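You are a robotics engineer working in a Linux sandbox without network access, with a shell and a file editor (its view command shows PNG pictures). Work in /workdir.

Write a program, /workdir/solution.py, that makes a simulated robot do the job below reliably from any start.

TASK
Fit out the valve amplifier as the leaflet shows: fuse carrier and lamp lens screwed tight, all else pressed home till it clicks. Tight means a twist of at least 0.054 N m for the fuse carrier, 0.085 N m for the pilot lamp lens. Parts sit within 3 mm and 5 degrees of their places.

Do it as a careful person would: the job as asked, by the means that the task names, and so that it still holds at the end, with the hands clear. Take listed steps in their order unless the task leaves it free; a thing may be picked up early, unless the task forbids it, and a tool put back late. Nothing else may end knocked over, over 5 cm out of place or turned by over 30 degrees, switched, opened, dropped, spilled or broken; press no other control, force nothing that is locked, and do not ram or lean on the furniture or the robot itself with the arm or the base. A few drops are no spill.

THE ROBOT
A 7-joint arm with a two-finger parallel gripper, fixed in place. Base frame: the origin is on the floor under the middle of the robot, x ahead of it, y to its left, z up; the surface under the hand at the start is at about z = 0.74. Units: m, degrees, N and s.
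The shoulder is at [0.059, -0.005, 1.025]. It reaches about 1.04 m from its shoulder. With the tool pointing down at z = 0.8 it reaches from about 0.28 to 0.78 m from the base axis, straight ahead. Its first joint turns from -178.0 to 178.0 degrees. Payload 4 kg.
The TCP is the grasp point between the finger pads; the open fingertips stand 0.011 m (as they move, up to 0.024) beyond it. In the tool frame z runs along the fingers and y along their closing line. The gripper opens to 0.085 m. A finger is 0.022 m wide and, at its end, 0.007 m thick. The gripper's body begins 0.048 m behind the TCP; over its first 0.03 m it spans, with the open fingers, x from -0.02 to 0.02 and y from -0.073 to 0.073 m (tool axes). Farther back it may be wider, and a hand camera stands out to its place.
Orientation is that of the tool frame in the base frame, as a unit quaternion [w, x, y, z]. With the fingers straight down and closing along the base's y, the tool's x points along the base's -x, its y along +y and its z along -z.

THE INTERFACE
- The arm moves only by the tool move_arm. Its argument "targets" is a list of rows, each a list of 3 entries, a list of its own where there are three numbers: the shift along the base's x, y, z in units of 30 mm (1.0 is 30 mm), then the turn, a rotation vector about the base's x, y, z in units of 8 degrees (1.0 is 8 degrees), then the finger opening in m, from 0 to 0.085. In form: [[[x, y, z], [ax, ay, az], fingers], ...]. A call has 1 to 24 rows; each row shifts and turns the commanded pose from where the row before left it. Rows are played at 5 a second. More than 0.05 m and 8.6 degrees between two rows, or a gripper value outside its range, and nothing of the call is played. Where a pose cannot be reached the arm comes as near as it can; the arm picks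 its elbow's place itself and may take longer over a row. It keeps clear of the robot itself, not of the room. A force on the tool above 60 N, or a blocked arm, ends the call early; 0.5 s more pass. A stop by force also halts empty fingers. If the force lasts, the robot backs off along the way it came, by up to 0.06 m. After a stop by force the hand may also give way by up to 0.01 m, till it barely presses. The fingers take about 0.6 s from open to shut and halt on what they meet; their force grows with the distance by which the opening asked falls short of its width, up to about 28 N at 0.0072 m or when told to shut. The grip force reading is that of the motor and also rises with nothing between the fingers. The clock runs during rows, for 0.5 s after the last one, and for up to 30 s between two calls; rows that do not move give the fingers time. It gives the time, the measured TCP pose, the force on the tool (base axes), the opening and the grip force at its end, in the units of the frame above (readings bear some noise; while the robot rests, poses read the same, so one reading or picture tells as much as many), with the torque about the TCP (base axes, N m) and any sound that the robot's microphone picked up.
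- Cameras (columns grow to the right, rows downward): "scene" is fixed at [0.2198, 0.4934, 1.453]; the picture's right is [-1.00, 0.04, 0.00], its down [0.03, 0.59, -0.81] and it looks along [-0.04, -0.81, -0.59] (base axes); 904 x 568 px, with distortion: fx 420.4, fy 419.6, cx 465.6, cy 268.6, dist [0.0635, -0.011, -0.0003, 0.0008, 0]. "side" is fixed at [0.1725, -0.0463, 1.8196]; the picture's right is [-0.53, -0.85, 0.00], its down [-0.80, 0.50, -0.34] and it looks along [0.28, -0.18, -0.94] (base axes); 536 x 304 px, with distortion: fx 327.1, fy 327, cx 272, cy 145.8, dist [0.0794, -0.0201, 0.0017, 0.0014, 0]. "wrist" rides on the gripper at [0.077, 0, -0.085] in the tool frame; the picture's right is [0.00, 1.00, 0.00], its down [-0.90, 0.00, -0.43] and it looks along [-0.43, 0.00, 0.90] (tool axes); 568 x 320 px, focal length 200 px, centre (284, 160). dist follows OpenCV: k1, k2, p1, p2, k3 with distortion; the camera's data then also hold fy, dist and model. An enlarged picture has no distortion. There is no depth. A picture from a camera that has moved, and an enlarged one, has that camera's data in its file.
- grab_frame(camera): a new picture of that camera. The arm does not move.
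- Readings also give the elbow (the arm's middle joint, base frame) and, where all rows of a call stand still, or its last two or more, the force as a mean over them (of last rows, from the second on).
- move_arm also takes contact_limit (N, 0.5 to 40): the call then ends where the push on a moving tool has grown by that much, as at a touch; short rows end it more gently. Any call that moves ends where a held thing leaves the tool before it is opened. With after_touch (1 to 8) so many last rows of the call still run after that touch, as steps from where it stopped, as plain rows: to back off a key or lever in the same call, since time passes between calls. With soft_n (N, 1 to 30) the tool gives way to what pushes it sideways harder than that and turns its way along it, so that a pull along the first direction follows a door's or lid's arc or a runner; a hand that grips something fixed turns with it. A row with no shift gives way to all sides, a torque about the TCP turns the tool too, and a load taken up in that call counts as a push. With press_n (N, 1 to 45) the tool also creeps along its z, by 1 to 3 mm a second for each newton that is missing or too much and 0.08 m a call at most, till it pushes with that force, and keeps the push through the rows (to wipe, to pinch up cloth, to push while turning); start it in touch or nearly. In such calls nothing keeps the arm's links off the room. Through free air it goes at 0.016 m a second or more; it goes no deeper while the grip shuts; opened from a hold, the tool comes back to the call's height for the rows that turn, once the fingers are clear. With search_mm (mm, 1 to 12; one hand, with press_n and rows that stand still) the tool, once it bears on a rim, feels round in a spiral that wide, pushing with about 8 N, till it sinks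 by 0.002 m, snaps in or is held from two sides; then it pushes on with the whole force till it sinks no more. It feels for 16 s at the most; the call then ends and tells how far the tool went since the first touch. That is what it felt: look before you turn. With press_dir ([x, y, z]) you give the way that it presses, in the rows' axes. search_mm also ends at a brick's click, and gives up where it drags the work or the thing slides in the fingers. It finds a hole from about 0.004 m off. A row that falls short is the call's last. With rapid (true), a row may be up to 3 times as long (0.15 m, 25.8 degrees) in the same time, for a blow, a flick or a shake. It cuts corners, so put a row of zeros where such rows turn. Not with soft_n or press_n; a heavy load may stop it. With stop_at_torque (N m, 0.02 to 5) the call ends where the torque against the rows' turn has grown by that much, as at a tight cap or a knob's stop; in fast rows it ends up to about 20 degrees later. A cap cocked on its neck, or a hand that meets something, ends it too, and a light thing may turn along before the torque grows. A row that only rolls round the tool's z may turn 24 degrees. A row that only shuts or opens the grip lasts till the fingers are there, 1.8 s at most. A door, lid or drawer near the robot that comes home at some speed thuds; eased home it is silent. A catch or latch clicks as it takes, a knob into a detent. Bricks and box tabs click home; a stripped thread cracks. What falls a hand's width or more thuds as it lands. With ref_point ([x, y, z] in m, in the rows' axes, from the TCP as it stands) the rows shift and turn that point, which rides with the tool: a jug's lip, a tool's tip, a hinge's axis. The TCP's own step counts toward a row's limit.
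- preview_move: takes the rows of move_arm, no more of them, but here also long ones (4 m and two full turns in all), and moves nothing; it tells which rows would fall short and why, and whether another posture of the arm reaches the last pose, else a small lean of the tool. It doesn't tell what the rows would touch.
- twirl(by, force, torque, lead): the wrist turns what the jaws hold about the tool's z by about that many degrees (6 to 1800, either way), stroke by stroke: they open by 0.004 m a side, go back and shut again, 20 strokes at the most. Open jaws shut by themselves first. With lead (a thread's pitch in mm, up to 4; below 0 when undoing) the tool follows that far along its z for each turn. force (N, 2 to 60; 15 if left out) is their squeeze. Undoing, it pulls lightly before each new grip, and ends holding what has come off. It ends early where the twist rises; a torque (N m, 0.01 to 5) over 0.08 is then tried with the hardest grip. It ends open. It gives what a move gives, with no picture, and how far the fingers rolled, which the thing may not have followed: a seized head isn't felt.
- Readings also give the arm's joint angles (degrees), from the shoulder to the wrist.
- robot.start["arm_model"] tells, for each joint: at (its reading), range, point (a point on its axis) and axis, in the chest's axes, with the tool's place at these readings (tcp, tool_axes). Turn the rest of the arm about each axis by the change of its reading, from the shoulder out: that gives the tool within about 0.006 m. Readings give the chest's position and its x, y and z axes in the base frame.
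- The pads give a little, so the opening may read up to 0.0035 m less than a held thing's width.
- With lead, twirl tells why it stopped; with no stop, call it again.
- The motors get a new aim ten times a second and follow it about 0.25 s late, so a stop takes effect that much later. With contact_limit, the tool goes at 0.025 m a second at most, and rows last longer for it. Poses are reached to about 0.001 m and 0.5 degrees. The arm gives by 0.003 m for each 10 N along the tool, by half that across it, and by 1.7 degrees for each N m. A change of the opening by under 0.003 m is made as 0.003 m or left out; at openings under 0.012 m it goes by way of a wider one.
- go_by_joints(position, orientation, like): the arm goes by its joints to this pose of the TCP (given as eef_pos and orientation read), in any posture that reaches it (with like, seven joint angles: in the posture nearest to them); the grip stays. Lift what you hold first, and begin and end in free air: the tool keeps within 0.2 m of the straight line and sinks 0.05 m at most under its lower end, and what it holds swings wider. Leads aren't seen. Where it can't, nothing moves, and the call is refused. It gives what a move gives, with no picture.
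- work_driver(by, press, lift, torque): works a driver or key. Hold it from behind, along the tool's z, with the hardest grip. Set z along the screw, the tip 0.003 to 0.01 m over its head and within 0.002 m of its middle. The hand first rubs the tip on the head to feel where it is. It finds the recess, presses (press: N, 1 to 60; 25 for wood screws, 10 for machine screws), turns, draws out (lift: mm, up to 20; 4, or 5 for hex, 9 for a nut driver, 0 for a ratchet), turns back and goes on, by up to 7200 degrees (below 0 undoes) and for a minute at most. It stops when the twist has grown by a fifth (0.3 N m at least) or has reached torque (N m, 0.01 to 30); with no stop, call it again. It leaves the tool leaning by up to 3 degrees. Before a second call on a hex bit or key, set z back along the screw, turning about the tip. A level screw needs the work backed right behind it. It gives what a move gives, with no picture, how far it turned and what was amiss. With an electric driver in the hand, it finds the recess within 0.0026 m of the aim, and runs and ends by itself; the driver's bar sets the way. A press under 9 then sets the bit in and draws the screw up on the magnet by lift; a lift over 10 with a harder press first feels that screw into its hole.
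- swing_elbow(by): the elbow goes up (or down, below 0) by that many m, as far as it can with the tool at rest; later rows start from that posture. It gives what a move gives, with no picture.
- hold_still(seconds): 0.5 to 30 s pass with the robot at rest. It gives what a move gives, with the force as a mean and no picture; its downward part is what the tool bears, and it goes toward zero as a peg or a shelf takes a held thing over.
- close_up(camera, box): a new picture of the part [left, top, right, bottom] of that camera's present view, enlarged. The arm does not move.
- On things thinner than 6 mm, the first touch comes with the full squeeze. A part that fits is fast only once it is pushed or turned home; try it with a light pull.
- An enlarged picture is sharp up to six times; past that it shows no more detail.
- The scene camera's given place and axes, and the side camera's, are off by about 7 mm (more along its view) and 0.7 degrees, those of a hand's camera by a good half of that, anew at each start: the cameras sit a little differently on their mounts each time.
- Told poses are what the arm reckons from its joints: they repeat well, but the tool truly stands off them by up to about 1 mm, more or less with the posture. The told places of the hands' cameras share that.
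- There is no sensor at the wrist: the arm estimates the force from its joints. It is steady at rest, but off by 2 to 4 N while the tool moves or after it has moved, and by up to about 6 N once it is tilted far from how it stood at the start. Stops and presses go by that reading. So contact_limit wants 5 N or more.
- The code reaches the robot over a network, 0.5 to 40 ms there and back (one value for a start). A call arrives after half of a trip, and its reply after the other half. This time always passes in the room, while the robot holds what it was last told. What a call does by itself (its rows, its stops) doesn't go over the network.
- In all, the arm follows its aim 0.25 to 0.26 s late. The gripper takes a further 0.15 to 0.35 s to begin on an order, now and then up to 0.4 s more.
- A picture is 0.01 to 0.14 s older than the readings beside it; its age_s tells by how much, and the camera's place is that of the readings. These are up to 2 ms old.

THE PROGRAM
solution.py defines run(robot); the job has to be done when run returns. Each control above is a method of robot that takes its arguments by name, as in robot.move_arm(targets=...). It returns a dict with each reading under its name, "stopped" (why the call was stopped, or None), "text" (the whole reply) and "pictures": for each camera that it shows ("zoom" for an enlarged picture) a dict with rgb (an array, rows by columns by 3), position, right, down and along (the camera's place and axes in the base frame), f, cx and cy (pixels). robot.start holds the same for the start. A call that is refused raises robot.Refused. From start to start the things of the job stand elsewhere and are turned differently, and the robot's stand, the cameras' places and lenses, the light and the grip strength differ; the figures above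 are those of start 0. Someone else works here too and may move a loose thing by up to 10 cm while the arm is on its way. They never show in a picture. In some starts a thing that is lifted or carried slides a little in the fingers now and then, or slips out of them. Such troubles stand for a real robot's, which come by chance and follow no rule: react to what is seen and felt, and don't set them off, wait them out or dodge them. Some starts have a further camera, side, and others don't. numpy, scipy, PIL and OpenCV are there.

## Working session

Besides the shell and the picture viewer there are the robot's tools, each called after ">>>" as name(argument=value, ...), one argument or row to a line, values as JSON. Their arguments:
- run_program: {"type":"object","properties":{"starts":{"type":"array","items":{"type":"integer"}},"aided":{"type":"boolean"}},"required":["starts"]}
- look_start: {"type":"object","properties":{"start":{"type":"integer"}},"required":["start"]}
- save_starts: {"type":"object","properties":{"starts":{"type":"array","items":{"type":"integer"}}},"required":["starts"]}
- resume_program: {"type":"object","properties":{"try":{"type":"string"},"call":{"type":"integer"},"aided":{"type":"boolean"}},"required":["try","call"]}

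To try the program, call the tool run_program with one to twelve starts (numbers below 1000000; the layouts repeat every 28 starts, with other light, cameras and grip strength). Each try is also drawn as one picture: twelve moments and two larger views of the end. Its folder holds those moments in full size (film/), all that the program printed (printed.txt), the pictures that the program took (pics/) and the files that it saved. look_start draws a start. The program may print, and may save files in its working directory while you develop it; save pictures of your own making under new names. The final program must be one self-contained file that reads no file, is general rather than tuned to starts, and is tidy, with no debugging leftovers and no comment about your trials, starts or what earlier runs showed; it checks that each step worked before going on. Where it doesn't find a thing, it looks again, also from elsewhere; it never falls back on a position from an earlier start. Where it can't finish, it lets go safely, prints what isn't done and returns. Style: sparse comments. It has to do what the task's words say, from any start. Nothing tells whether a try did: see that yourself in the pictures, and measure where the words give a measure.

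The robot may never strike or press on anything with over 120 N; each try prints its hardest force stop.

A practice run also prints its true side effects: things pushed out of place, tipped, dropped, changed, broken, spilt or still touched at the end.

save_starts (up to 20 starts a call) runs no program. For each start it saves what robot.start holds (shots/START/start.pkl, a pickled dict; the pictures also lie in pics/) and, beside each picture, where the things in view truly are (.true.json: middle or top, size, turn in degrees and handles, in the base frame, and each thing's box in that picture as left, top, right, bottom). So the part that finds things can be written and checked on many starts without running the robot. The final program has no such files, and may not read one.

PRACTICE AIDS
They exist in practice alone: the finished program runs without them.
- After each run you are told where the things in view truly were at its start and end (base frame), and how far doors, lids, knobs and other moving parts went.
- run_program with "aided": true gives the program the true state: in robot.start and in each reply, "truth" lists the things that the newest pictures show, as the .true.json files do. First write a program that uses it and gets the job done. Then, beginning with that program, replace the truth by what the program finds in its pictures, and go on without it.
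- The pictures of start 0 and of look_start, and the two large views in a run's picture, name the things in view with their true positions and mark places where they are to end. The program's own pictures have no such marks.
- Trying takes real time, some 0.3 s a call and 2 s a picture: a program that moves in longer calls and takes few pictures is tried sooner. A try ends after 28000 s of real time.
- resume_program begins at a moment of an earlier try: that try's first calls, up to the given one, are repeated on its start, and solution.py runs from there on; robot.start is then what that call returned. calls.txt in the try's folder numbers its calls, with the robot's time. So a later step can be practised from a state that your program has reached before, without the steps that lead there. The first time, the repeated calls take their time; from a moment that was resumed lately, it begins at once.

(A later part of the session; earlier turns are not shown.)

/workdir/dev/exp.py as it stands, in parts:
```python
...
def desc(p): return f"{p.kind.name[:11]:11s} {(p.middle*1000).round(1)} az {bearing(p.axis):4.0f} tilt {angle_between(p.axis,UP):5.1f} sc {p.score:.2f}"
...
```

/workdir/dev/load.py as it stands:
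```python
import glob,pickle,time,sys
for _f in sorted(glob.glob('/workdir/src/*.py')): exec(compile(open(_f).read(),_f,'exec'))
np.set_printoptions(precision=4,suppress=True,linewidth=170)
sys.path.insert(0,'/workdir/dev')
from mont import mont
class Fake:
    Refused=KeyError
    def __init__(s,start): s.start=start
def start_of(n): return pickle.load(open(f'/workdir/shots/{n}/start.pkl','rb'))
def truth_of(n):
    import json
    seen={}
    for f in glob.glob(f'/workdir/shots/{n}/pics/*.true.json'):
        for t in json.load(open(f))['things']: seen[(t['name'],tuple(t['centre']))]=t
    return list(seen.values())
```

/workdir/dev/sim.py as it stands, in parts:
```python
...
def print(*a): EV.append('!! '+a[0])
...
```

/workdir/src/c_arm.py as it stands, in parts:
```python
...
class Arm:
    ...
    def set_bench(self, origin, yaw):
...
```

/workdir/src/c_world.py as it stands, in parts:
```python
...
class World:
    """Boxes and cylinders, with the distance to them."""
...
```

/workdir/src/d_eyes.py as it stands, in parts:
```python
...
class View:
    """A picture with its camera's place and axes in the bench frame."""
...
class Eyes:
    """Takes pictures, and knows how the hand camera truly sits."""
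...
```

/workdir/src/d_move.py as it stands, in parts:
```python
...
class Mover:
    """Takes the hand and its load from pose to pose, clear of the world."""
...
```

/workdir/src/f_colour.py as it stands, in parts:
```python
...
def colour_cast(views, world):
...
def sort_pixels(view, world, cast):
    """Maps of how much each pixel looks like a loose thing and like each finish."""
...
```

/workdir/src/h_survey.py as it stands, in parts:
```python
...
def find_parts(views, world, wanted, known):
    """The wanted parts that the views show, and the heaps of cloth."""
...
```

```bash
cd /workdir && grep -v "^    c" runs/018_start28/log.txt | cut -c1-220; tail -8 runs/018_start28/log.txt | cut -c1-300; ls runs/018_start28; tail -5 runs/018_start28/calls.txt
```

```text
bench [ 0.581  -0.3489  0.0003] -134.93187173256175 [-0.0023 -0.0039  0.0041 -0.0034 -0.0025  0.0071] shoulder [ 0.121  -0.6153  1.0244]
== seat 0 pilot bulb PILOT call 26 sim 42 real 49
  survey
  survey #1 found 19/19
       handle      [250.  20. 792.] az    0 tilt   0.0 sc 0.41
       handle      [310.  20. 792.] az    0 tilt   0.0 sc 0.44
       rectifier   [-324.3    6.3  804.4] az  -48 tilt   2.6 sc 0.48
       power valve [-225.4   51.2  769.6] az  166 tilt  91.4 sc 0.63
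       power valve [-230.1  112.8  769.4] az   99 tilt  90.1 sc 0.56
       valve shiel [-278.  -211.5  754.3] az -119 tilt  88.8 sc 0.77
       valve shiel [-323.3 -189.3  754.6] az   86 tilt  87.8 sc 0.74
       valve shiel [-445.5 -110.9  762.5] az  174 tilt 108.0 sc 0.48
       small valve [-257.3  -64.8  789.3] az  -70 tilt   4.1 sc 0.67
       small valve [-323.7  -64.7  789. ] az  177 tilt   1.0 sc 0.65
       small valve [-389.9  -65.7  789. ] az -170 tilt   1.7 sc 0.64
       lamp lens   [ 385.6 -136.2  769.6] az  -38 tilt   2.5 sc 0.43
       fuse carrie [ 389.9 -194.3  761.4] az   73 tilt 178.9 sc 0.66
       pilot bulb  [385.7 -15.8 788.2] az  162 tilt   5.5 sc 0.49
       cream knob  [ 285.9 -200.4  750. ] az  131 tilt   1.8 sc 0.61
       cream knob  [ 229.1 -187.3  750.2] az  104 tilt   1.9 sc 0.55
       black knob  [ 455.  -160.2  749.7] az  143 tilt   2.6 sc 0.53
       black knob  [ 148.3 -182.6  749.7] az  -10 tilt   1.4 sc 0.49
       black knob  [443.4  -3.3 750.2] az   -1 tilt 102.0 sc 0.49
  examine #2 pilot bulb  [385.7 -15.4 787.2] az  167 tilt   0.0 sc 0.25 err [ 1.7 -0.2 -0.6] tilt 0.0/0 moved [ 0.   0.4 -1.1] 5
  take tilt   0 cam- w 12 open 28 h 14 lean   0 cost 1.2 at [385.7 -15.4 812.8]
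  confirm #3 region -0.07 off [2.  3.3 8.6] edge 0.25 off [-0.2  0.2  0. ] err [ 1.7 -0.2 -0.6] tilt 0.0/0
  hover [124.  -72.  839.8] lean 0 az 90
  held #4 | before err [-0.2  0.6 -0.6] tilt 0.2/4 |
  done #5 err [1.  0.2 0.1] tilt 0.0/0
== seat 1 fuse carrier FUSE call 101 sim 197 real 212
  examine #6 fuse carrie [ 388.  -193.7  761.6] az   -8 tilt 161.7 sc 0.12 err [ -44.1 -189.7    5.9] tilt 161.7/111 moved [-1.9  0.7  0.2] 18
  take tilt 145 cam+ w 18 open 34 h 35 lean  17 cost 5.3 at [ 397.3 -195.1  771.5]
  confirm #7 region 0.48 off [ 5.2 -0.6  0.9] edge 0.17 off [0.2 0.  0. ] err [ -44.1 -189.7    5.9] tilt 161.7/111
  put_down
  put at fuse carrie [ 388.7 -194.3  761.5] az   -8 tilt 161.7 sc 0.12
  examine #8 fuse carrie [ 387.9 -193.3  761.2] az  -13 tilt 163.1 sc 0.13 err [ -44.3 -189.3    5.5] tilt 163.1/111 moved [-0.9  1.1 -0.3] 2
  take tilt 145 cam+ w 18 open 34 h 36 lean  18 cost 5.5 at [ 399.1 -195.9  771.3]
  confirm #9 region 0.49 off [ 5.6 -0.4  1.5] edge 0.17 off [0.3 0.2 0. ] err [ -44.3 -189.3    5.5] tilt 163.1/111
  put_down
  put at fuse carrie [ 399.5 -260.4  755.9] az  -60 tilt  89.9 sc 0.13
  examine #10 fuse carrie [ 406.7 -274.7  750. ] az  120 tilt  98.5 sc 0.12 err [ -25.4 -270.8   -5.8] tilt 98.5/111 moved [  7.2 -14.4  -5.9] 172
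  take tilt  45 cam- w 18 open 29 h 31 lean  53 cost 5.6 at [ 392.3 -249.6  765.5]
  confirm #11 region 0.35 off [ 1.5 -1.6 -2.7] edge 0.17 off [-0.5  0.8  0. ] err [ -25.4 -270.8   -5.8] tilt 98.5/111
  hover [132.   48.7 830. ] lean 45 az -60
  held #12 | before err [-310.5   69.5   84.8] tilt 0.4/111 |
  examine #13 fuse carrie [118.9  66.7 804.6] az    5 tilt  11.4 sc 0.20 err [-313.2   70.6   48.9] tilt 11.4/111 moved [-2.6 -0.8 -4.3] 11
PRINT fuse carrier, FUSE: it does not stand in its seat
  examine #14 fuse carrie [123.1  67.1 805.3] az  100 tilt   0.0 sc 0.20 err [-309.    71.    49.6] tilt 0.0/111 moved [4.2 0.4 0.7] 11
  confirm #15 region 0.48 off [-0.7  2.1 -0.7] edge 0.23 off [-0.4  0.3  0. ] err [-309.    71.    49.6] tilt 0.0/111
PRINT fuse carrier, FUSE: it does not get tight
  examine #16 fuse carrie [125.6  67.2 805. ] az  157 tilt  13.4 sc 0.22 err [-306.5   71.2   49.3] tilt 13.4/110 moved [ 5.1  0.7 -0.3] 12
  take tilt   4 cam+ w 18 open 34 h 32 lean  10 cost 1.1 at [119.1  69.  839.5]
  confirm #17 region 0.43 off [-3.  -2.5 -2.2] edge 0.24 off [-0.3 -0.1  0. ] err [-306.5   71.2   49.3] tilt 13.4/110
  hover [122.4  64.6 838.9] lean 4 az 105
  held #18 | before err [-310.7   69.5   85.4] tilt 0.2/110 |
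PRINT fuse carrier, FUSE: it does not get tight
PRINT fuse carrier, FUSE: the fuse carrier slipped out
  survey
  survey #19 found 17/18
       handle      [250.  20. 792.] az    0 tilt   0.0 sc 0.46
       handle      [310.  20. 792.] az    0 tilt   0.0 sc 0.49
       rectifier   [-325.     6.1  804.3] az  -21 tilt   3.5 sc 0.38
       power valve [-228.7  112.6  768.9] az   95 tilt  92.0 sc 0.62
       power valve [-224.9   52.1  769.9] az  164 tilt  92.5 sc 0.60
       valve shiel [-277.8 -211.2  754.6] az -118 tilt  88.8 sc 0.81
       valve shiel [-323.7 -188.9  754.7] az   86 tilt  87.6 sc 0.76
       valve shiel [-446.  -111.9  762.4] az  177 tilt 108.2 sc 0.53
       small valve [-324.2  -64.4  788.9] az  -58 tilt   2.0 sc 0.70
       small valve [-257.8  -64.8  789.1] az  -80 tilt   1.4 sc 0.66
       small valve [-390.6  -65.5  789. ] az  -92 tilt   2.2 sc 0.70
       lamp lens   [ 386.6 -134.6  768.9] az    3 tilt   1.1 sc 0.27
       fuse carrie [430.1  -4.4 755.9] az    5 tilt 110.9 sc 0.58
       cream knob  [ 286.1 -200.2  750.1] az  177 tilt   1.3 sc 0.71
       cream knob  [ 229.  -187.2  750.1] az  -44 tilt   0.7 sc 0.65
       black knob  [ 455.4 -159.4  749. ] az  -10 tilt   0.4 sc 0.56
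       black knob  [ 147.8 -182.4  749.3] az  176 tilt   0.9 sc 0.52
  survey
    c310 t828 move_arm 12  p [-415.6 -344.7  934.4] F [-1.9  1.5 -2.9] w 0.0 J [41, 55, 12, 53, 28, 87, -113] 
    c312 t832 move_arm 16  p [-311.1 -204.1 1006.4] F [-1.4  1.9 -1. ] w 0.0 J [-6, 44, -18, 51, 12, 87, -8] 
    c314 t836 move_arm 15  p [-442.1 -122.4  933.1] F [-1.7  2.9 -2.8] w 0.0 J [22, 63, 10, 36, 31, 74, -84] 
    c316 t838 move_arm 10  p [-369.1  -52.1  983.2] F [-1.6  1.3 -0.6] w 0.0 J [-2, 54, -9, 36, 18, 74, -34] 
    c318 t844 move_arm 23  p [-313.    -3.7  985.8] F [-1.2 -0.4 -1.6] w 0.0 J [-15, 46, 2, 55, -20, 54, -141] 
    c320 t848 move_arm 17  p [-220.6  -19.5  998.5] F [-0.2  0.5 -1.7] w 0.0 J [-11, 56, 1, 26, 8, 94, -63] 
    c322 t850 move_arm 10  p [-275.4 -114.9  932.9] F [-1.3  2.7 -2.9] w 0.0 J [19, 48, 14, 68, 33, 64, -99] 
    c324 t853 move_arm 13  p [ 49.5 -29.4 999.2] F [-1.   2.1 -1.8] w 0.0 J [-35, 35, -1, 67, 7, 70, -42] 
001_survey.pkl
002_examine.jpg
002_examine.pkl
003_confirm.jpg
003_confirm.pkl
004_held.jpg
004_held.pkl
005_done.jpg
005_done.pkl
006_examine.jpg
006_examine.pkl
007_confirm.jpg
007_confirm.pkl
008_examine.jpg
008_examine.pkl
009_confirm.jpg
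009_confirm.pkl
010_examine.jpg
010_examine.pkl
011_confirm.jpg
011_confirm.pkl
012_held.jpg
012_held.pkl
013_examine.jpg
013_examine.pkl
014_examine.jpg
014_examine.pkl
015_confirm.jpg
015_confirm.pkl
016_examine.jpg
016_examine.pkl
017_confirm.jpg
017_confirm.pkl
018_held.jpg
018_held.pkl
019_survey.pkl
calls.txt
film
film.png
log.txt
pics
printed.txt
solution.py
state0.pkl
state1.pkl
321 847.5 s close_up
322 850.1 s move_arm
323 850.2 s close_up
324 853.4 s move_arm
325 853.4 s close_up
```

```bash
cd /workdir && grep -v "^    c" runs/018_start41/log.txt | cut -c1-200 | head -150
```

```text
bench [0.4909 0.5113 0.0007] -44.9707982383913 [-0.0015 -0.0031  0.0005 -0.0041 -0.0003 -0.0048] shoulder [ 0.0566 -0.6662  1.024 ]
== seat 0 pilot bulb PILOT call 27 sim 43 real 47
  survey
  survey #1 found 19/19
       handle      [250.  20. 792.] az    0 tilt   0.0 sc 0.36
       handle      [310.  20. 792.] az    0 tilt   0.0 sc 0.42
       rectifier   [-198.  -189.5  760.1] az  110 tilt  82.0 sc 0.50
       power valve [-225.9   56.8  769.2] az  136 tilt  91.6 sc 0.66
       power valve [-229.3  116.1  769.2] az  -44 tilt  91.2 sc 0.63
       valve shiel [-437.  -180.7  754.4] az  -65 tilt  90.2 sc 0.67
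       valve shiel [-335.7 -182.2  754.3] az -167 tilt  91.8 sc 0.61
       valve shiel [-363.7 -230.8  754.4] az  -94 tilt  90.5 sc 0.63
       small valve [-391.   -65.6  789.2] az   -6 tilt   2.3 sc 0.67
       small valve [-257.8  -64.9  789.2] az  -71 tilt   4.0 sc 0.64
       small valve [-324.2  -64.6  789. ] az -144 tilt   0.4 sc 0.64
       lamp lens   [ 234.6 -178.8  756.6] az  113 tilt  11.2 sc 0.65
       fuse carrie [449.2  12.5 747.8] az  -54 tilt  82.5 sc 0.57
       pilot bulb  [385.5 -14.3 788. ] az -103 tilt  12.5 sc 0.50
       cream knob  [ 419.2 -221.2  749.8] az   -1 tilt   0.4 sc 0.68
       cream knob  [ 161.3 -135.5  763.7] az   -1 tilt   1.2 sc 0.46
       black knob  [ 350.5 -205.   749.1] az  116 tilt   0.1 sc 0.60
       black knob  [ 216.7 -220.3  750.1] az  131 tilt   4.0 sc 0.59
       black knob  [ 265.4 -227.7  749.4] az -131 tilt   1.8 sc 0.65
  examine #2 pilot bulb  [384.8 -14.6 786.5] az -102 tilt   0.0 sc 0.19 err [-0.2  1.3 -0.8] tilt 0.0/0 moved [-0.7 -0.3 -1.6] 13
  take tilt   4 cam+ w 12 open 28 h 14 lean   4 cost 1.7 at [384.  -16.1 812.1]
  confirm #3 region -0.03 off [1.3 0.1 8.2] edge 0.25 off [-0.  -0.7  0. ] err [-0.2  1.3 -0.8] tilt 0.0/0
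  hover [124.  -73.8 839.2] lean 4 az 90
  held #4 | before err [0.  1.5 1.2] tilt 0.3/0 |
  done #5 err [0.7 0.4 0.5] tilt 0.0/0
== seat 1 fuse carrier FUSE call 103 sim 196 real 211
  examine #6 fuse carrie [466.9  15.5 747.1] az   89 tilt  86.8 sc 0.15 err [  0.6 -25.8  -2.2] tilt 86.8/90 moved [17.7  2.9 -0.7] 141
  take tilt 130 cam- w 18 open 34 h 39 lean  43 cost 6.7 at [466.9  16.1 768.5]
  confirm #7 region 0.33 off [-0.8 -0.6 -0.4] edge 0.17 off [0.9 2.3 0. ] err [  0.6 -25.8  -2.2] tilt 86.8/90
  put_down
  put at fuse carrie [-250.7 -290.2  747.1] az -150 tilt  89.9 sc 0.15
  examine #8 fuse carrie [-253.2 -283.1  747.2] az -146 tilt  86.6 sc 0.15 err [23.8 15.3 -1.1] tilt 86.6/90 moved [-2.5  7.1  0.1] 5
  take tilt  45 cam+ w 18 open 34 h 31 lean  42 cost 5.3 at [-274.  -297.2  768.4]
  confirm #9 region 0.27 off [-4.8 -3.4 -0.4] edge 0.37 off [-0.2 -0.8  0. ] err [23.8 15.3 -1.1] tilt 86.6/90
  hover [138.5  56.5 829.9] lean 45 az 150
  held #10 | before err [  0.4   0.1 -28.5] tilt 0.0/176 |
  examine #11 fuse carrie [122.2  66.  804. ] az   72 tilt   0.0 sc 0.30 err [  0.2  -0.2 -27.4] tilt 0.0/180 moved [ 0.8 -0.5  0.7] 1
  confirm #12 region 0.46 off [-0.1 -1.8  0.7] edge 0.31 off [0.1 0.7 0. ] err [  0.2  -0.2 -27.4] tilt 0.0/180
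PRINT fuse carrier, FUSE: it does not get tight
  put_down
  put at fuse carrie [-250.5 -295.1  749.2] az  -90 tilt  90.0 sc 0.30
  examine #13 LOST fuse carrie [-250.5 -295.1  749.2] az  -90 tilt  90.0 sc 0.30 err [-376.  -364.8  -82.1] tilt 90.0/180
PRINT fuse carrier, FUSE: a fuse carrier is not where it was
  survey
  survey #14 found 18/18
       handle      [250.  20. 792.] az    0 tilt   0.0 sc 0.55
       handle      [310.  20. 792.] az    0 tilt   0.0 sc 0.48
       rectifier   [-198.3 -188.7  761.3] az  111 tilt  81.1 sc 0.43
       power valve [-226.3   56.5  769.3] az  137 tilt  91.8 sc 0.68
       power valve [-228.7  116.2  769.3] az  -48 tilt  90.9 sc 0.64
       valve shiel [-437.4 -180.2  754.5] az  -64 tilt  90.4 sc 0.69
       valve shiel [-364.6 -230.3  754.5] az  -95 tilt  90.8 sc 0.64
       valve shiel [-336.  -182.1  754.2] az -165 tilt  88.8 sc 0.62
       small valve [-324.3  -64.7  789.2] az  -90 tilt   1.8 sc 0.62
       small valve [-257.9  -64.5  788.9] az  -48 tilt   4.0 sc 0.64
       small valve [-391.4  -65.6  789.1] az  -13 tilt   2.2 sc 0.66
       lamp lens   [ 234.2 -177.7  756.1] az  -96 tilt   8.5 sc 0.67
       fuse carrie [124.6  72.9 832. ] az  -69 tilt 160.8 sc 0.36
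       cream knob  [ 419.2 -221.2  749.7] az  -99 tilt   1.5 sc 0.70
       cream knob  [ 161.2 -135.6  763.7] az  -15 tilt   2.1 sc 0.52
       black knob  [ 350.3 -205.1  749.6] az    3 tilt   2.6 sc 0.60
       black knob  [ 217.1 -220.2  749.9] az    6 tilt   3.3 sc 0.57
       black knob  [ 264.8 -227.5  749.3] az   -2 tilt   0.7 sc 0.57
  examine #15 fuse carrie [126.4  70.9 830.6] az -117 tilt 180.0 sc 0.31 err [ 0.9  1.1 -0.8] tilt 180.0/180 moved [ 1.8 -2.  -1.5] 19
  take tilt 130 cam- w 18 open 34 h 28 lean  50 cost 5.7 at [129.7  58.8 840.4]
  confirm #16 region 0.36 off [ 0.5  0.2 -3.7] edge 0.37 off [-0.8 -0.7  0. ] err [ 0.9  1.1 -0.8] tilt 180.0/180
  put_down
  put at fuse carrie [125.7  72.3 830.3] az   88 tilt 179.5 sc 0.31
  examine #17 fuse carrie [127.1  72.7 830.2] az -124 tilt 180.0 sc 0.28 err [ 0.9  0.8 -1.1] tilt 180.0/180 moved [ 1.4  0.4 -0. ] 0
  take tilt 130 cam- w 18 open 34 h 28 lean  50 cost 5.7 at [130.4  60.6 840.1]
  confirm #18 region 0.39 off [-3.1 -2.4 -2.3] edge 0.36 off [-0.8 -0.6  0. ] err [ 0.9  0.8 -1.1] tilt 180.0/180
  put_down
  put at fuse carrie [126.9  73.5 830.2] az   88 tilt 179.8 sc 0.28
  examine #19 fuse carrie [122.4  66.1 824.4] az   40 tilt 180.0 sc 0.11 err [   6.  -103.4   63.1] tilt 180.0/180 moved [-4.5 -7.4 -5.8] 0
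  take tilt 130 cam- w 18 open 34 h 28 lean  50 cost 6.9 at [125.6  54.  834.2]
  confirm #20 region 0.23 off [  0.3  -1.9 -16.4] edge 0.15 off [-0.5 -0.8  0. ] err [   6.  -103.4   63.1] tilt 180.0/180
PRINT fuse carrier, FUSE: the fingers missed the fuse carrier
  survey
  survey #21 found 17/18
       handle      [250.  20. 792.] az    0 tilt   0.0 sc 0.41
       handle      [310.  20. 792.] az    0 tilt   0.0 sc 0.45
       rectifier   [-197.5 -187.9  760.8] az  106 tilt  81.2 sc 0.48
       power valve [-225.8   57.2  769.1] az  134 tilt  91.2 sc 0.67
       power valve [-229.1  116.   769.3] az  -45 tilt  91.3 sc 0.67
       valve shiel [-437.1 -181.   754.3] az  -65 tilt  88.7 sc 0.66
       valve shiel [-363.3 -230.9  754.1] az  -95 tilt  90.7 sc 0.63
       valve shiel [-335.7 -182.6  754.6] az -165 tilt  92.1 sc 0.59
       small valve [-390.6  -65.5  789.2] az  -21 tilt   1.3 sc 0.66
       small valve [-258.1  -65.3  789. ] az   -6 tilt   4.8 sc 0.64
       small valve [-324.   -64.6  789.1] az  109 tilt   1.0 sc 0.62
       lamp lens   [ 234.6 -177.6  756.4] az -107 tilt   9.5 sc 0.70
       fuse carrie [ 217.1 -219.8  761.5] az -115 tilt 179.1 sc 0.64
       cream knob  [ 419.3 -221.4  749.9] az -103 tilt   0.3 sc 0.67
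       cream knob  [ 161.4 -135.3  763.1] az -137 tilt   0.4 sc 0.48
       black knob  [ 350.2 -205.   749.3] az  -87 tilt   1.2 sc 0.55
       black knob  [ 264.3 -227.5  749.9] az -179 tilt   4.0 sc 0.60
  survey
  survey #22 found 17/18
       handle      [250.  20. 792.] az    0 tilt   0.0 sc 0.48
       handle      [310.  20. 792.] az    0 tilt   0.0 sc 0.49
       rectifier   [-196.9 -187.6  760.9] az  105 tilt  81.4 sc 0.50
       power valve [-229.4  115.   769.2] az  -48 tilt  91.6 sc 0.62
       power valve [-225.7   56.1  769.3] az  134 tilt  90.8 sc 0.63
       valve shiel [-437.8 -181.2  754.5] az  -65 tilt  88.4 sc 0.70
       valve shiel [-335.2 -182.5  754.2] az -165 tilt  90.9 sc 0.66
       valve shiel [-363.3 -229.3  754.6] az  -94 tilt  91.9 sc 0.60
       small valve [-258.2  -65.   789.1] az  -29 tilt   1.3 sc 0.59
       small valve [-323.9  -65.   789. ] az   41 tilt   0.2 sc 0.62
       small valve [-390.4  -65.3  789. ] az -104 tilt   2.4 sc 0.64
       lamp lens   [ 234.3 -179.2  756. ] az  132 tilt   7.5 sc 0.69
       fuse carrie [ 264.9 -227.3  761.5] az -139 tilt 179.5 sc 0.63
       cream knob  [ 419.  -221.5  750. ] az  118 tilt   0.8 sc 0.71
       cream knob  [ 161.2 -136.   763.2] az   15 tilt   0.9 sc 0.51
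       black knob  [ 216.9 -220.4  749.4] az -130 tilt   0.4 sc 0.62
       black knob  [ 350.  -205.7  749.3] az   35 tilt   1.5 sc 0.58
  examine #23 fuse carrie [ 264.2 -226.5  762.5] az   -3 tilt 169.9 sc 0.11 err [ 147.9 -396.     1.2] tilt 169.9/180 moved [-0.7  0.8  1. ] 10
  take tilt 110 cam- w 18 open 29 h 31 lean  60 cost 5.4 at [ 279.6 -226.5  764.1]
  confirm #24 region 0.35 off [4.1 1.3 1.2] edge 0.12 off [ 0.8 -1.2  0. ] err [ 147.9 -396.     1.2] tilt 169.9/180
  put_down
  put at fuse carrie [ 299.8 -292.1  749.5] az  -90 tilt  90.0 sc 0.11
  examine #25 fuse carrie [ 302.7 -289.5  745.8] az  -90 tilt  74.6 sc 0.10 err [ 186.3 -459.   -15.5] tilt 74.6/180 moved [ 2.9  2.5 -3.7] 15
  take tilt  45 cam- w 18 open 34 h 36 lean  30 cost 4.8 at [ 302.7 -314.8  770.6]
  confirm #26 region 0.35 off [-0.4 -0.4  1.9] edge 0.18 off [-0.4 -0.2  0. ] err [ 186.3 -459.   -15.5] tilt 74.6/180
PRINT fuse carrier, FUSE: the fingers missed the fuse carrier
  survey
  survey #27 found 18/18
       handle      [250.  20. 792.] az    0 tilt   0.0 sc 0.49
       handle      [310.  20. 792.] az    0 tilt   0.0 sc 0.43
       rectifier   [-197.  -188.3  761.4] az  107 tilt  81.9 sc 0.42
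       power valve [-226.8   56.6  769.8] az  136 tilt  91.9 sc 0.67
       power valve [-228.6  115.6  769.4] az  -47 tilt  91.8 sc 0.63
       valve shiel [-437.3 -180.2  753.9] az  -64 tilt  89.9 sc 0.67
       valve shiel [-364.6 -230.7  754.4] az  -95 tilt  90.7 sc 0.61
       valve shiel [-335.6 -182.   753.9] az -165 tilt  89.2 sc 0.61
       small valve [-390.   -65.5  789. ] az  159 tilt   1.4 sc 0.67
       small valve [-258.2  -64.4  789.1] az  -45 tilt   4.1 sc 0.65
       small valve [-324.1  -64.7  788.9] az  -71 tilt   4.1 sc 0.64
       lamp lens   [ 233.  -178.4  756.5] az   -9 tilt   9.4 sc 0.67
       fuse carrie [121.7  66.  803. ] az -123 tilt   9.3 sc 0.25
       cream knob  [ 419.1 -221.1  749.9] az  -43 tilt   3.2 sc 0.66
       cream knob  [ 161.2 -135.5  763.7] az  -18 tilt   3.3 sc 0.50
       black knob  [ 350.5 -204.9  749.9] az   44 tilt   3.6 sc 0.61
       black knob  [ 217.1 -220.   749.7] az    5 tilt   3.2 sc 0.60
       black knob  [ 303.4 -303.   750. ] az   86 tilt 100.6 sc 0.54
  examine #28 fuse carrie [123.4  67.3 796.8] az -138 tilt   8.5 sc 0.15 err [   7.1 -102.2   35.5] tilt 8.5/180 moved [ 1.7  1.2 -6.1] 2
  take tilt  15 cam+ w 18 open 29 h 36 lean  24 cost 3.0 at [114.2  58.5 832.9]
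```

```bash
cd /workdir && cat runs/018_start28/printed.txt | tail -20; ls runs/018_start28/pics | tail -5; ls runs/018_start28/pics | wc -l; cat dev/off.py; cat dev/t20.py; cat dev/exp.py | head -60; cat dev/tile.py
```

```text
363_zoom.png
366_zoom.json
366_zoom.png
368_zoom.json
368_zoom.png
220
exec(open('/workdir/dev/exp.py').read())
import os
from PIL import Image
KN={k.name:k for k in ALL}
def des(t): return Part(KN[t[0]],*t[1:])
def mkview(s):
    v=View.__new__(View); v.picture=s; v.rgb=s['rgb']; v.focal=np.array([s['f'],s.get('fy',s['f'])]); v.centre=np.array([s['cx'],s['cy']])-0.5
    v.dist=s.get('dist'); v.at=s['at']; v.axes=s['axes']; v.hand=s.get('hand'); return v
def loaddump(f):
    D=pickle.load(open(f,'rb')); W=World(); W.unseen=[]
    D['V']=[sort_pixels(mkview(s),W,D['cast']) for s in D['views']]
    S=Scout.__new__(Scout); S.world=W; S.cast=D['cast']; D['S']=S
    if 'part' in D: D['P']=des(D['part']); W.loose=[D['P']]+[des(t) for t in D.get('others',[])]
    return D
def dumps(pat,kind): return sorted(glob.glob(f'/workdir/runs/{pat}*/*_{kind}.pkl'))
def nm(f): return '/'.join(f.split('/')[-2:]).replace('_start','s').split('_')[0]
exec(open('/workdir/dev/off.py').read())
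for f in sys.argv[1:]:
    D=loaddump(f); W=D['S'].world; W.fitted=[des(t) for t in D['fitted']]
    found,heaps=find_parts(D['V'],W,[KN[k] for k in D['wanted']],W.fitted); print(f,len(found),len(D['wanted']))
    for p in sorted(found,key=lambda p:ALL.index(p.kind)):
        if p.kind in (FUSE,BLACK_KNOB) or len(sys.argv)==2: print('  ',desc(p))
exec(open('/workdir/dev/load.py').read())
SHOTS=[]
def brief(arm,tag=''):
    r=arm.reading
    skip=('time','eef_pos','orientation','force','ft_torque','width','grasp_force','joint angles','elbow','joints allow','chest','mean force')
    extra=[l for l in r['text'].split('\n') if not l.startswith(skip)]
    print(tag,r['time'],(arm.p*1000).round(1),'F',arm.force.round(1),'T',r['ft_torque'],'w',r['width'],r['grasp_force'],'J',np.round(r['joint angles']).astype(int),extra or '')
def keep(v,tag=''):
    v.tag=tag; SHOTS.append(dict(v.picture,tag=tag,at=v.at,axes=v.axes,hand=getattr(v,'hand',None))); return v
def save(): pickle.dump(SHOTS,open('shots.pkl','wb'))
def fixed_zoom(arm,point,zoom=6,cam='scene'):
    pic=arm.robot.start['pictures'][cam] if 'pictures' in arm.robot.start and cam in arm.robot.start['pictures'] else START['pictures'][cam]
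    v=View(pic,arm); size=np.array(v.rgb.shape[1::-1]); half=size/2/zoom
    m=np.clip(v.project(point),half,size-half)
    v=View(arm.robot.close_up(camera=cam,box=np.r_[m-half,m+half].tolist())['pictures']['zoom'],arm); v.hand=arm.p,arm.r,arm.width
    return v
def things(arm,truth,name):
    return [dict(t,c=(np.array(t['centre'])-arm.origin)@arm.axes) for t in truth if name in t['name']]
def loadviews(path):
    out=[]
    for s in pickle.load(open(path,'rb')):
        v=View.__new__(View); v.picture=s; v.rgb=s['rgb']; v.focal=np.array([s['f'],s.get('fy',s['f'])]); v.centre=np.array([s['cx'],s['cy']])-0.5
        v.dist=s.get('dist'); v.at=s['at']; v.axes=s['axes']; v.tag=s['tag']; v.hand=s.get('hand'); v.on_hand=True; out.append(v)
    return out
class DevRobot:
    """Fills in what a resumed start lacks."""
    def __init__(s,robot,n):
        s.robot=robot; st=start_of(n); s.start=dict(st); s.start.update({k:v for k,v in robot.start.items() if k!='pictures'}); s.first=st
    def __getattr__(s,k): return getattr(s.robot,k)
def setup(robot,n=0,cal=None):
    st=start_of(n); arm=Arm(Fake(st)); w=World(); M=Mover(arm,w); eyes=Eyes(M); arm.robot=DevRobot(robot,n); arm.robot.start['chest position']=st['chest position']; arm.reading=robot.start
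    o,yaw,eyes.mount=pickle.load(open(cal or f'/workdir/dev/cal{n}.pkl','rb')); arm.set_bench(o,yaw); arm.opening=min(arm.width,0.085)
    return arm,eyes,w,M
class X:
    def __init__(s,robot,n=0):
        s.arm,s.eyes,s.W,s.M=setup(robot,n)
    def T(s,p,r,tag=''):
        p=np.array(p); s.M.travel(p,r); brief(s.arm,tag)
    def show(s,tag,zoom=4,spin=0,off=0.025):
        arm=s.arm; v=View(arm.robot.first['pictures']['scene'],arm)
        p=v.at+v.axes[:,2]*0.40; z=v.axes[:,1]; x=turn(z,spin)@v.axes[:,2]; r=np.array([x,np.cross(z,x),z]).T
        s.T(p,r,'show'); arm.call('hold_still',seconds=0.5); keep(fixed_zoom(arm,p+off*z,zoom),tag)
    def tr(s,name,near=None):
        T={}
        for cam in ('wrist','scene'):
            for t in things(s.arm,s.arm.robot.grab_frame(camera=cam).get('truth',[]),name): T[tuple(t['centre'])]=t
        for t in T.values():
            if near is None or np.linalg.norm(t['c'][:2]-near[:2])<0.05: print('   TRUTH',t['name'],(t['c']*1000).round(1),'tilt',t['tilt'],'yaw',t['yaw'],t['foot_top_z'],{k:v for k,v in t.items() if k not in('name','c','tilt','yaw','foot_top_z','centre','size','box')})
    def pick(s,xy,tipz,w,az,tag,open_=0.022,lift=0.04):
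        arm=s.arm; r=hand_axes(az,0); arm.opening=min(w+open_,0.085); z=tipz+tip_reach(w)
        s.T([*xy,z+0.06],r,'above '+tag); arm.call('hold_still',seconds=0.5)
        keep(s.eyes.wrist(np.array([*xy,tipz]),0.07),tag)
        arm.line(np.array([*xy,z]),step=0.02); brief(arm,'down')
        arm.fingers(0.0); brief(arm,'shut')
        arm.shift(lift*UP,step=0.015); brief(arm,'up'); keep(s.eyes.wrist(arm.p-0.02*UP,0.08),'held')
    def press(s,n,rows=10,**k):
        s.arm.play([s.arm.row()]*rows,press_n=n,press_dir=[0,0,-1],**k); brief(s.arm,f'press{n}{k}')
ALL=[HANDLE,HANDLE,BULB,FUSE,LENS]+[CREAM_KNOB]*2+[BLACK_KNOB]*3+[SMALL]*3+[SHIELD]*3+[RECTIFIER]+[POWER]*2
TN={HANDLE:'handle',BULB:'bulb',FUSE:'fuse',LENS:'lens',CREAM_KNOB:'knob',BLACK_KNOB:'knob',SMALL:'small',SHIELD:'shield',RECTIFIER:'rect',POWER:'power'}
def desc(p): return f"{p.kind.name[:11]:11s} {(p.middle*1000).round(1)} az {bearing(p.axis):4.0f} tilt {angle_between(p.axis,UP):5.1f} sc {p.score:.2f}"
import sys,glob
from PIL import Image,ImageDraw
d=sys.argv[1]; d=glob.glob('/workdir/runs/'+d+'*')[-1] if not d.startswith('/') else d
W=int(sys.argv[3]) if len(sys.argv)>3 else 1704
ims=[]
for k in sys.argv[2].split(','):
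    f=glob.glob(f'{d}/{int(k):03d}_*.jpg')[0]; im=Image.open(f); ImageDraw.Draw(im).text((4,4),f.split('/')[-1],fill=(0,255,255)); ims.append(im)
x=y=0; out=Image.new('RGB',(1704,320*len(ims)))
for im in ims:
    if x+im.width>1704: x=0;y+=320
    out.paste(im,(x,y)); x+=im.width
out=out.crop((0,0,1704,y+320)); out.resize((W,out.height*W//1704),Image.LANCZOS).save('/workdir/tmp/a.png')
```

```bash
cd /workdir && python3 dev/tile.py 018_start41 6,8,11 1700; free -m; df -h . | tail -1
```

```text
               total        used        free      shared  buff/cache   available
Mem:            3984         409        2958          13         852        3575
Swap:              0           0           0
/dev/vda        252G  7.0G   75G   9% /
```

View /workdir/tmp/a.png

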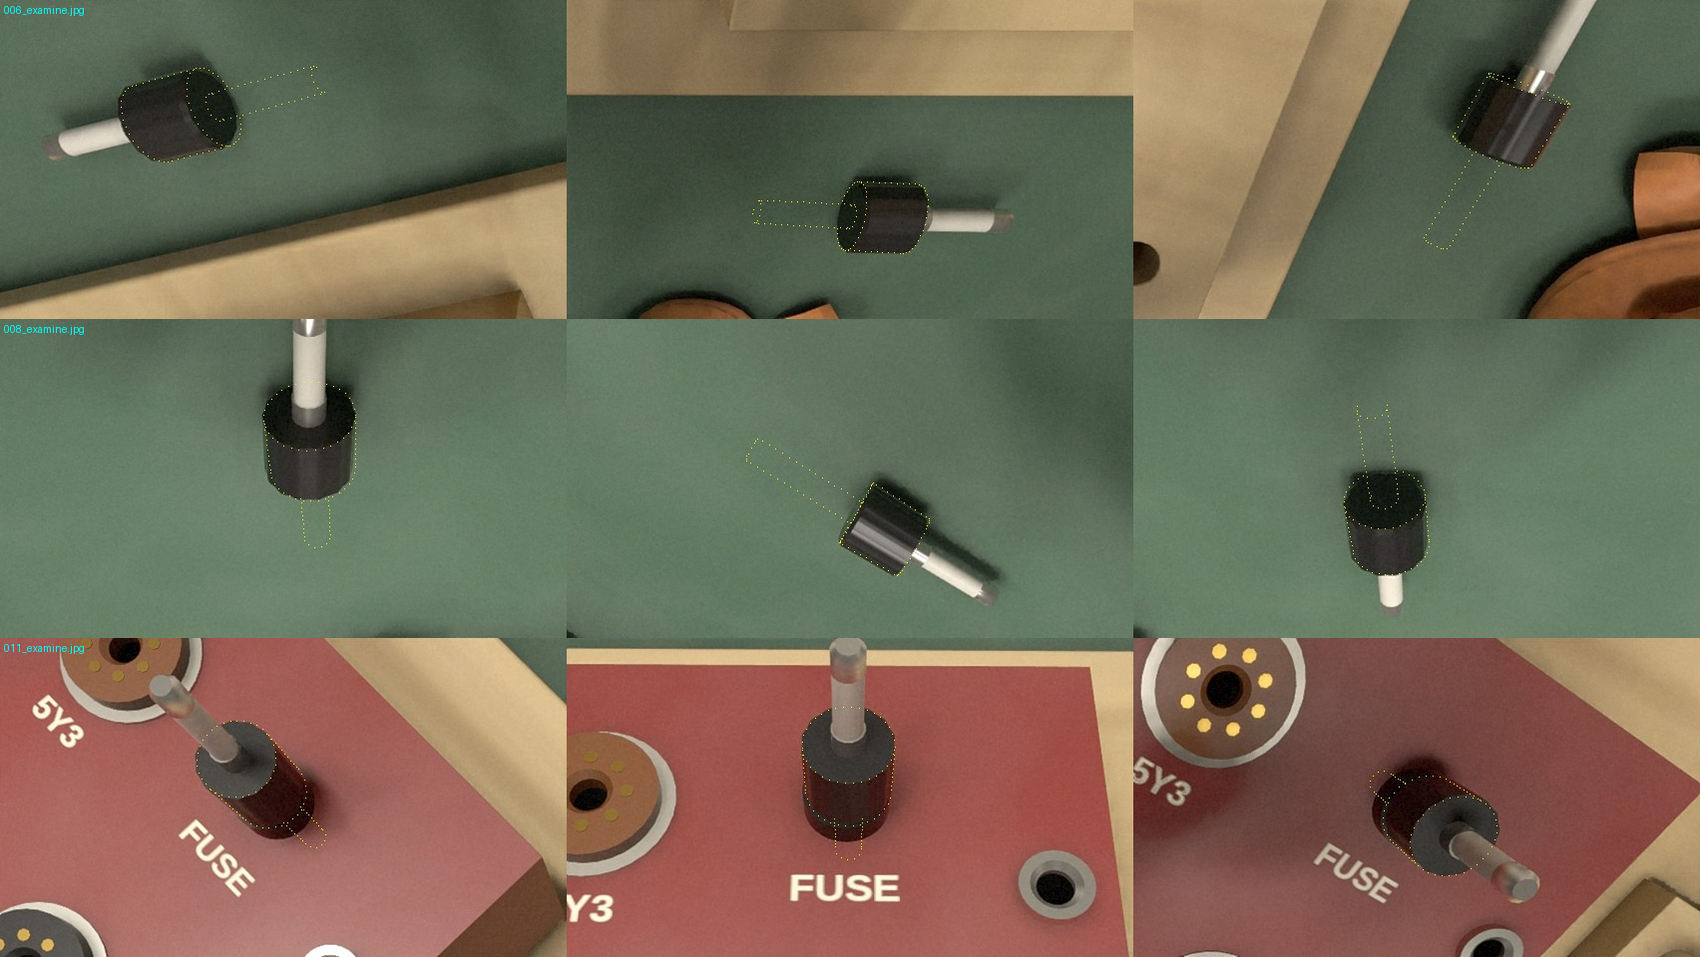

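```bash
cd /workdir && dmesg 2>/dev/null | tail -15; cat /sys/fs/cgroup/memory.events 2>/dev/null; cat /sys/fs/cgroup/memory.max 2>/dev/null; ls -la --time-style=full-iso runs/018_*/log.txt; ls -la --time-style=full-iso runs/018_*/state0.pkl; grep END runs/018_*/log.txt | cut -c1-200; cat runs/018_start28/pics/368_zoom.json
```

```text
-rw-r--r-- 1 agent agent  84336 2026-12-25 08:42:35.367144431 +0000 runs/018_start1/log.txt
-rw-r--r-- 1 agent agent  74236 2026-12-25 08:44:03.567140470 +0000 runs/018_start10/log.txt
-rw-r--r-- 1 agent agent  84258 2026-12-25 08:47:46.443130461 +0000 runs/018_start2/log.txt
-rw-r--r-- 1 agent agent  33118 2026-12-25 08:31:22.783174636 +0000 runs/018_start28/log.txt
-rw-r--r-- 1 agent agent  81533 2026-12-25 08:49:16.579126413 +0000 runs/018_start31/log.txt
-rw-r--r-- 1 agent agent  84217 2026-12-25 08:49:01.999127068 +0000 runs/018_start32/log.txt
-rw-r--r-- 1 agent agent 111075 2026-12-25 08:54:37.787111988 +0000 runs/018_start33/log.txt
-rw-r--r-- 1 agent agent  87348 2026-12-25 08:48:05.795129592 +0000 runs/018_start34/log.txt
-rw-r--r-- 1 agent agent  90103 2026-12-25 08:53:30.251115021 +0000 runs/018_start35/log.txt
-rw-r--r-- 1 agent agent  78076 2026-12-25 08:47:21.211131594 +0000 runs/018_start39/log.txt
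-rw-r--r-- 1 agent agent 113325 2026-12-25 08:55:22.195109994 +0000 runs/018_start41/log.txt
-rw-r--r-- 1 agent agent  90741 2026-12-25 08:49:23.171126117 +0000 runs/018_start9/log.txt
-rw-r--r-- 1 agent agent 2580199 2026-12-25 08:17:09.187411536 +0000 runs/018_start1/state0.pkl
-rw-r--r-- 1 agent agent 2580199 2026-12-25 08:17:10.874088219 +0000 runs/018_start10/state0.pkl
-rw-r--r-- 1 agent agent 2580207 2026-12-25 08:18:14.019210058 +0000 runs/018_start2/state0.pkl
-rw-r--r-- 1 agent agent 2580204 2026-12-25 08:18:14.823210022 +0000 runs/018_start28/state0.pkl
-rw-r--r-- 1 agent agent 2580203 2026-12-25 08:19:08.086189645 +0000 runs/018_start31/state0.pkl
-rw-r--r-- 1 agent agent 2580200 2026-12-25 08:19:07.569914286 +0000 runs/018_start32/state0.pkl
-rw-r--r-- 1 agent agent 2580201 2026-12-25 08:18:08.895676799 +0000 runs/018_start33/state0.pkl
-rw-r--r-- 1 agent agent 2580198 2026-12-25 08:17:08.879212984 +0000 runs/018_start34/state0.pkl
-rw-r--r-- 1 agent agent 2580211 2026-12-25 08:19:15.917733447 +0000 runs/018_start35/state0.pkl
-rw-r--r-- 1 agent agent 2580206 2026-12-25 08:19:18.815207149 +0000 runs/018_start39/state0.pkl
-rw-r--r-- 1 agent agent 2580201 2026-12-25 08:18:14.391942028 +0000 runs/018_start41/state0.pkl
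-rw-r--r-- 1 agent agent 2580203 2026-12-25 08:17:12.103212839 +0000 runs/018_start9/state0.pkl
runs/018_start1/log.txt:END sim 1389 real 1562 calls 738 cpu 135 wait {'go_by_joints': 3, 'hold_still': 1, 'grab_frame': 2, 'move_arm': 905, 'close_up': 105, 'swing_elbow': 63, 'twirl': 148}
runs/018_start10/log.txt:END sim 1344 real 1653 calls 665 cpu 120 wait {'go_by_joints': 3, 'hold_still': 2, 'grab_frame': 2, 'move_arm': 1145, 'close_up': 110, 'swing_elbow': 31, 'twirl': 174}
runs/018_start2/log.txt:END sim 1615 real 1822 calls 769 cpu 151 wait {'go_by_joints': 4, 'hold_still': 2, 'grab_frame': 5, 'move_arm': 1181, 'close_up': 140, 'swing_elbow': 46, 'twirl': 211}
runs/018_start31/log.txt:END sim 1517 real 1859 calls 729 cpu 120 wait {'go_by_joints': 3, 'hold_still': 1, 'grab_frame': 3, 'move_arm': 1198, 'close_up': 116, 'swing_elbow': 36, 'twirl': 198}
runs/018_start32/log.txt:END sim 1599 real 1849 calls 752 cpu 158 wait {'go_by_joints': 5, 'hold_still': 2, 'grab_frame': 2, 'move_arm': 1249, 'close_up': 125, 'swing_elbow': 38, 'twirl': 196}
runs/018_start33/log.txt:END sim 2283 real 2237 calls 1080 cpu 201 wait {'go_by_joints': 4, 'hold_still': 2, 'grab_frame': 2, 'move_arm': 1370, 'close_up': 224, 'swing_elbow': 91, 'twirl': 176}
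runs/018_start34/log.txt:END sim 1644 real 1895 calls 778 cpu 152 wait {'go_by_joints': 2, 'hold_still': 1, 'grab_frame': 2, 'move_arm': 1246, 'close_up': 123, 'swing_elbow': 48, 'twirl': 190}
runs/018_start35/log.txt:END sim 1725 real 2106 calls 804 cpu 144 wait {'go_by_joints': 3, 'hold_still': 1, 'grab_frame': 2, 'move_arm': 1476, 'close_up': 128, 'swing_elbow': 44, 'twirl': 244}
runs/018_start39/log.txt:END sim 1489 real 1735 calls 705 cpu 130 wait {'go_by_joints': 5, 'hold_still': 1, 'grab_frame': 2, 'move_arm': 1200, 'close_up': 117, 'swing_elbow': 32, 'twirl': 167}
runs/018_start41/log.txt:END sim 2604 real 2275 calls 1056 cpu 276 wait {'go_by_joints': 4, 'hold_still': 4, 'grab_frame': 2, 'move_arm': 1189, 'close_up': 258, 'swing_elbow': 114, 'twirl': 297}
runs/018_start9/log.txt:END sim 1689 real 1970 calls 824 cpu 154 wait {'go_by_joints': 4, 'hold_still': 2, 'grab_frame': 2, 'move_arm': 1231, 'close_up': 149, 'swing_elbow': 43, 'twirl': 182}
{"position": [0.5394, -0.4231, 1.0955], "right": [-0.9655, -0.2603, -0.004], "down": [-0.2518, 0.9299, 0.2683], "along": [-0.0662, 0.26, -0.9634], "f": 296.0, "cx": 283.1, "cy": 236.4, "age_s": 0.036}
```

```bash
cd /workdir && cat > dev/t28.py <<'E'
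exec(open('/workdir/dev/off.py').read())
import json,resource,time
d='/workdir/runs/018_start28'
S=pickle.load(open(d+'/state1.pkl','rb'))
arm=Arm(Fake(S['first'])); arm.set_bench(*S['bench']); W=World(); M=Mover(arm,W); eyes=Eyes(M); eyes.mount=S['mount']
D=pickle.load(open(d+'/019_survey.pkl','rb')); print(len(D['views']))
fs=sorted(glob.glob(d+'/pics/*_zoom.json')); 
calls=[l.split() for l in open(d+'/calls.txt')]
n=len(D['views'])
L=open(d+'/log.txt').read().split('  survey\n')[-1]; k=L.count('move_arm')
print(k)
V=[]
for f in fs[-21:]:
    pic=json.load(open(f)); pic['rgb']=np.array(Image.open(f[:-4]+'png').convert('RGB'))
    v=View(pic,arm,eyes.mount); at,axes=eyes.in_tool; r=v.axes@axes.T; v.hand=(v.at-r@at,r,0.0); V.append(v); print(f[-13:],(v.hand[0]*1000).round())
W.unseen=UNSEEN; W.fitted=[SEATS[0].home]
cast=colour_cast(V[::4],W); V=[sort_pixels(v,W,cast) for v in V]
print(resource.getrusage(0).ru_maxrss/1024); t=time.time()
found,heaps=find_parts(V,W,[s.home.kind for s in SEATS[1:]],W.fitted)
print(resource.getrusage(0).ru_maxrss/1024,time.time()-t)
for p in found: print(desc(p))
E
timeout 500 python3 dev/t28.py; grep -A40 "  survey$" runs/018_start28/log.txt | tail -24 | cut -c1-120
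```

```text
20
22
315_zoom.json [ 85. -38. 999.]
319_zoom.json [301.  34. 999.]
321_zoom.json [ 399.  -27. 1000.]
323_zoom.json [ 366. -176.  900.]
327_zoom.json [ 417. -245.  986.]
330_zoom.json [ 366. -140. 1001.]
333_zoom.json [ 246. -136.  986.]
336_zoom.json [ 249. -343. 1038.]
338_zoom.json [  52. -245. 1001.]
342_zoom.json [ -84. -367.  932.]
345_zoom.json [ -49. -176. 1000.]
349_zoom.json [-242. -245.  987.]
351_zoom.json [-316. -177. 1006.]
353_zoom.json [-414. -346.  934.]
355_zoom.json [-308. -205. 1007.]
357_zoom.json [-440. -124.  933.]
359_zoom.json [-366.  -53.  983.]
361_zoom.json [-312.   -4.  986.]
363_zoom.json [-219.  -21.  998.]
366_zoom.json [-274. -116.  932.]
368_zoom.json [ 51. -31. 999.]
335.421875
444.8828125 12.049344778060913
handle      [250.  20. 792.] az    0 tilt   0.0 sc 0.56
handle      [310.  20. 792.] az    0 tilt   0.0 sc 0.50
rectifier   [-323.6    5.8  803.6] az  -59 tilt   2.2 sc 0.33
power valve [-229.7  111.7  770.3] az   98 tilt  88.3 sc 0.58
power valve [-225.4   52.1  769.3] az  168 tilt  91.8 sc 0.56
valve shiel [-278.  -212.2  754.5] az -119 tilt  88.0 sc 0.74
valve shiel [-324.  -190.8  754.2] az  -93 tilt  91.2 sc 0.70
valve shiel [-446.4 -111.9  762.6] az  176 tilt 108.6 sc 0.51
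small valve [-390.1  -65.5  789. ] az -105 tilt   1.2 sc 0.64
small valve [-324.3  -64.8  789. ] az  127 tilt   1.3 sc 0.55
small valve [-257.8  -64.9  789.2] az  -30 tilt   3.1 sc 0.60
lamp lens   [ 383.7 -135.3  769.6] az  -58 tilt   5.7 sc 0.43
fuse carrie [430.8  -4.7 756.1] az    3 tilt 111.5 sc 0.63
cream knob  [ 285.8 -200.   750.2] az   11 tilt   1.4 sc 0.67
cream knob  [ 229.1 -187.   750.3] az   41 tilt   2.4 sc 0.62
black knob  [ 147.9 -181.8  749.3] az   86 tilt   1.3 sc 0.52
black knob  [ 455.1 -160.1  749.1] az  -60 tilt   0.4 sc 0.54
black knob  [129.   83.7 815.1] az  -53 tilt  93.4 sc 0.41
    c285 t780 move_arm 2  p [ 416.9 -244.5  985.2] F [-0.8  0.4 -2.7] w 0.0 J [-117, 37, -28, 79, -12, 78, -69] 
    c287 t781 swing_elbow  {'by': 0.15} p [ 417.  -244.4  985.3] F [-1.9 -0.1 -2.2] w 0.0 J [-113, 35, -22, 79, -16, 78,
    c288 t785 move_arm 17  p [ 363.9 -138.  1000.3] F [-0.8  1.7 -0.9] w 0.0 J [-81, 54, -29, 37, 19, 112, -12] 
    c290 t787 swing_elbow  {'by': 0.15} p [ 363.9 -138.  1000.5] F [-1.3  1.3 -2.1] w 0.0 J [-79, 53, -22, 37, 14, 112, 
    c291 t790 move_arm 17  p [ 243.  -135.8  985. ] F [-0.2  1.1 -0.8] w 0.0 J [-60, 42, -33, 70, 42, 96, 42] 
    c293 t792 swing_elbow  {'by': 0.15} p [ 242.8 -135.9  984.4] F [-1.9  2.3 -0.2] w 0.0 J [-49, 39, -10, 70, 31, 90, 5
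    c294 t797 move_arm 18  p [ 247.2 -341.1 1038.8] F [-2.2  0.7 -1.4] w 0.0 J [-82, -20, -11, 131, -3, 40, -2] 
    c296 t801 move_arm 18  p [  51.3 -243.8 1000.4] F [-2.1  0.8 -1.7] w 0.0 J [-76, 8, -30, 112, -17, 53, -109] 
    c298 t802 swing_elbow  {'by': 0.15} p [  51.3 -243.8 1000.4] F [-2.   0.8 -1.6] w 0.0 J [-76, 8, -30, 112, -17, 53, 
    c299 t806 move_arm 19  p [ -85.9 -365.   932.8] F [-0.6  2.3 -1.8] w 0.0 J [-3, 25, -44, 124, 56, 73, -151] 
    c301 t808 swing_elbow  {'by': 0.15} p [ -85.3 -364.6  933. ] F [-1.8  1.3 -1.9] w 0.0 J [21, 19, -11, 125, 49, 62, -
    c302 t813 move_arm 20  p [ -51.8 -176.2  999.8] F [0.7 0.9 0.4] w 0.0 J [-32, 40, -31, 65, 26, 98, 18] 
    c304 t814 swing_elbow  {'by': 0.15} p [ -52.  -176.2  999.9] F [ 0.1  0.8 -0.9] w 0.0 J [-29, 39, -24, 65, 22, 97, 2
    c305 t820 move_arm 24  p [-242.9 -245.6  984.2] F [-1.9  0.1 -3.5] w 0.0 J [-2, 16, 6, 108, -25, 32, -134] 
    c306 t821 move_arm 4  p [-242.5 -244.2  985.8] F [-2.5  0.6 -1.3] w 0.0 J [-1, 15, 7, 109, -26, 30, -137] 
    c308 t825 move_arm 17  p [-317.6 -175.6 1005.9] F [-1.8  0.9 -0.9] w 0.0 J [-7, 50, -7, 37, -4, 96, -73] 
    c310 t828 move_arm 12  p [-415.6 -344.7  934.4] F [-1.9  1.5 -2.9] w 0.0 J [41, 55, 12, 53, 28, 87, -113] 
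    c312 t832 move_arm 16  p [-311.1 -204.1 1006.4] F [-1.4  1.9 -1. ] w 0.0 J [-6, 44, -18, 51, 12, 87, -8] 
    c314 t836 move_arm 15  p [-442.1 -122.4  933.1] F [-1.7  2.9 -2.8] w 0.0 J [22, 63, 10, 36, 31, 74, -84] 
    c316 t838 move_arm 10  p [-369.1  -52.1  983.2] F [-1.6  1.3 -0.6] w 0.0 J [-2, 54, -9, 36, 18, 74, -34] 
    c318 t844 move_arm 23  p [-313.    -3.7  985.8] F [-1.2 -0.4 -1.6] w 0.0 J [-15, 46, 2, 55, -20, 54, -141] 
    c320 t848 move_arm 17  p [-220.6  -19.5  998.5] F [-0.2  0.5 -1.7] w 0.0 J [-11, 56, 1, 26, 8, 94, -63] 
    c322 t850 move_arm 10  p [-275.4 -114.9  932.9] F [-1.3  2.7 -2.9] w 0.0 J [19, 48, 14, 68, 33, 64, -99] 
    c324 t853 move_arm 13  p [ 49.5 -29.4 999.2] F [-1.   2.1 -1.8] w 0.0 J [-35, 35, -1, 67, 7, 70, -42] 
```

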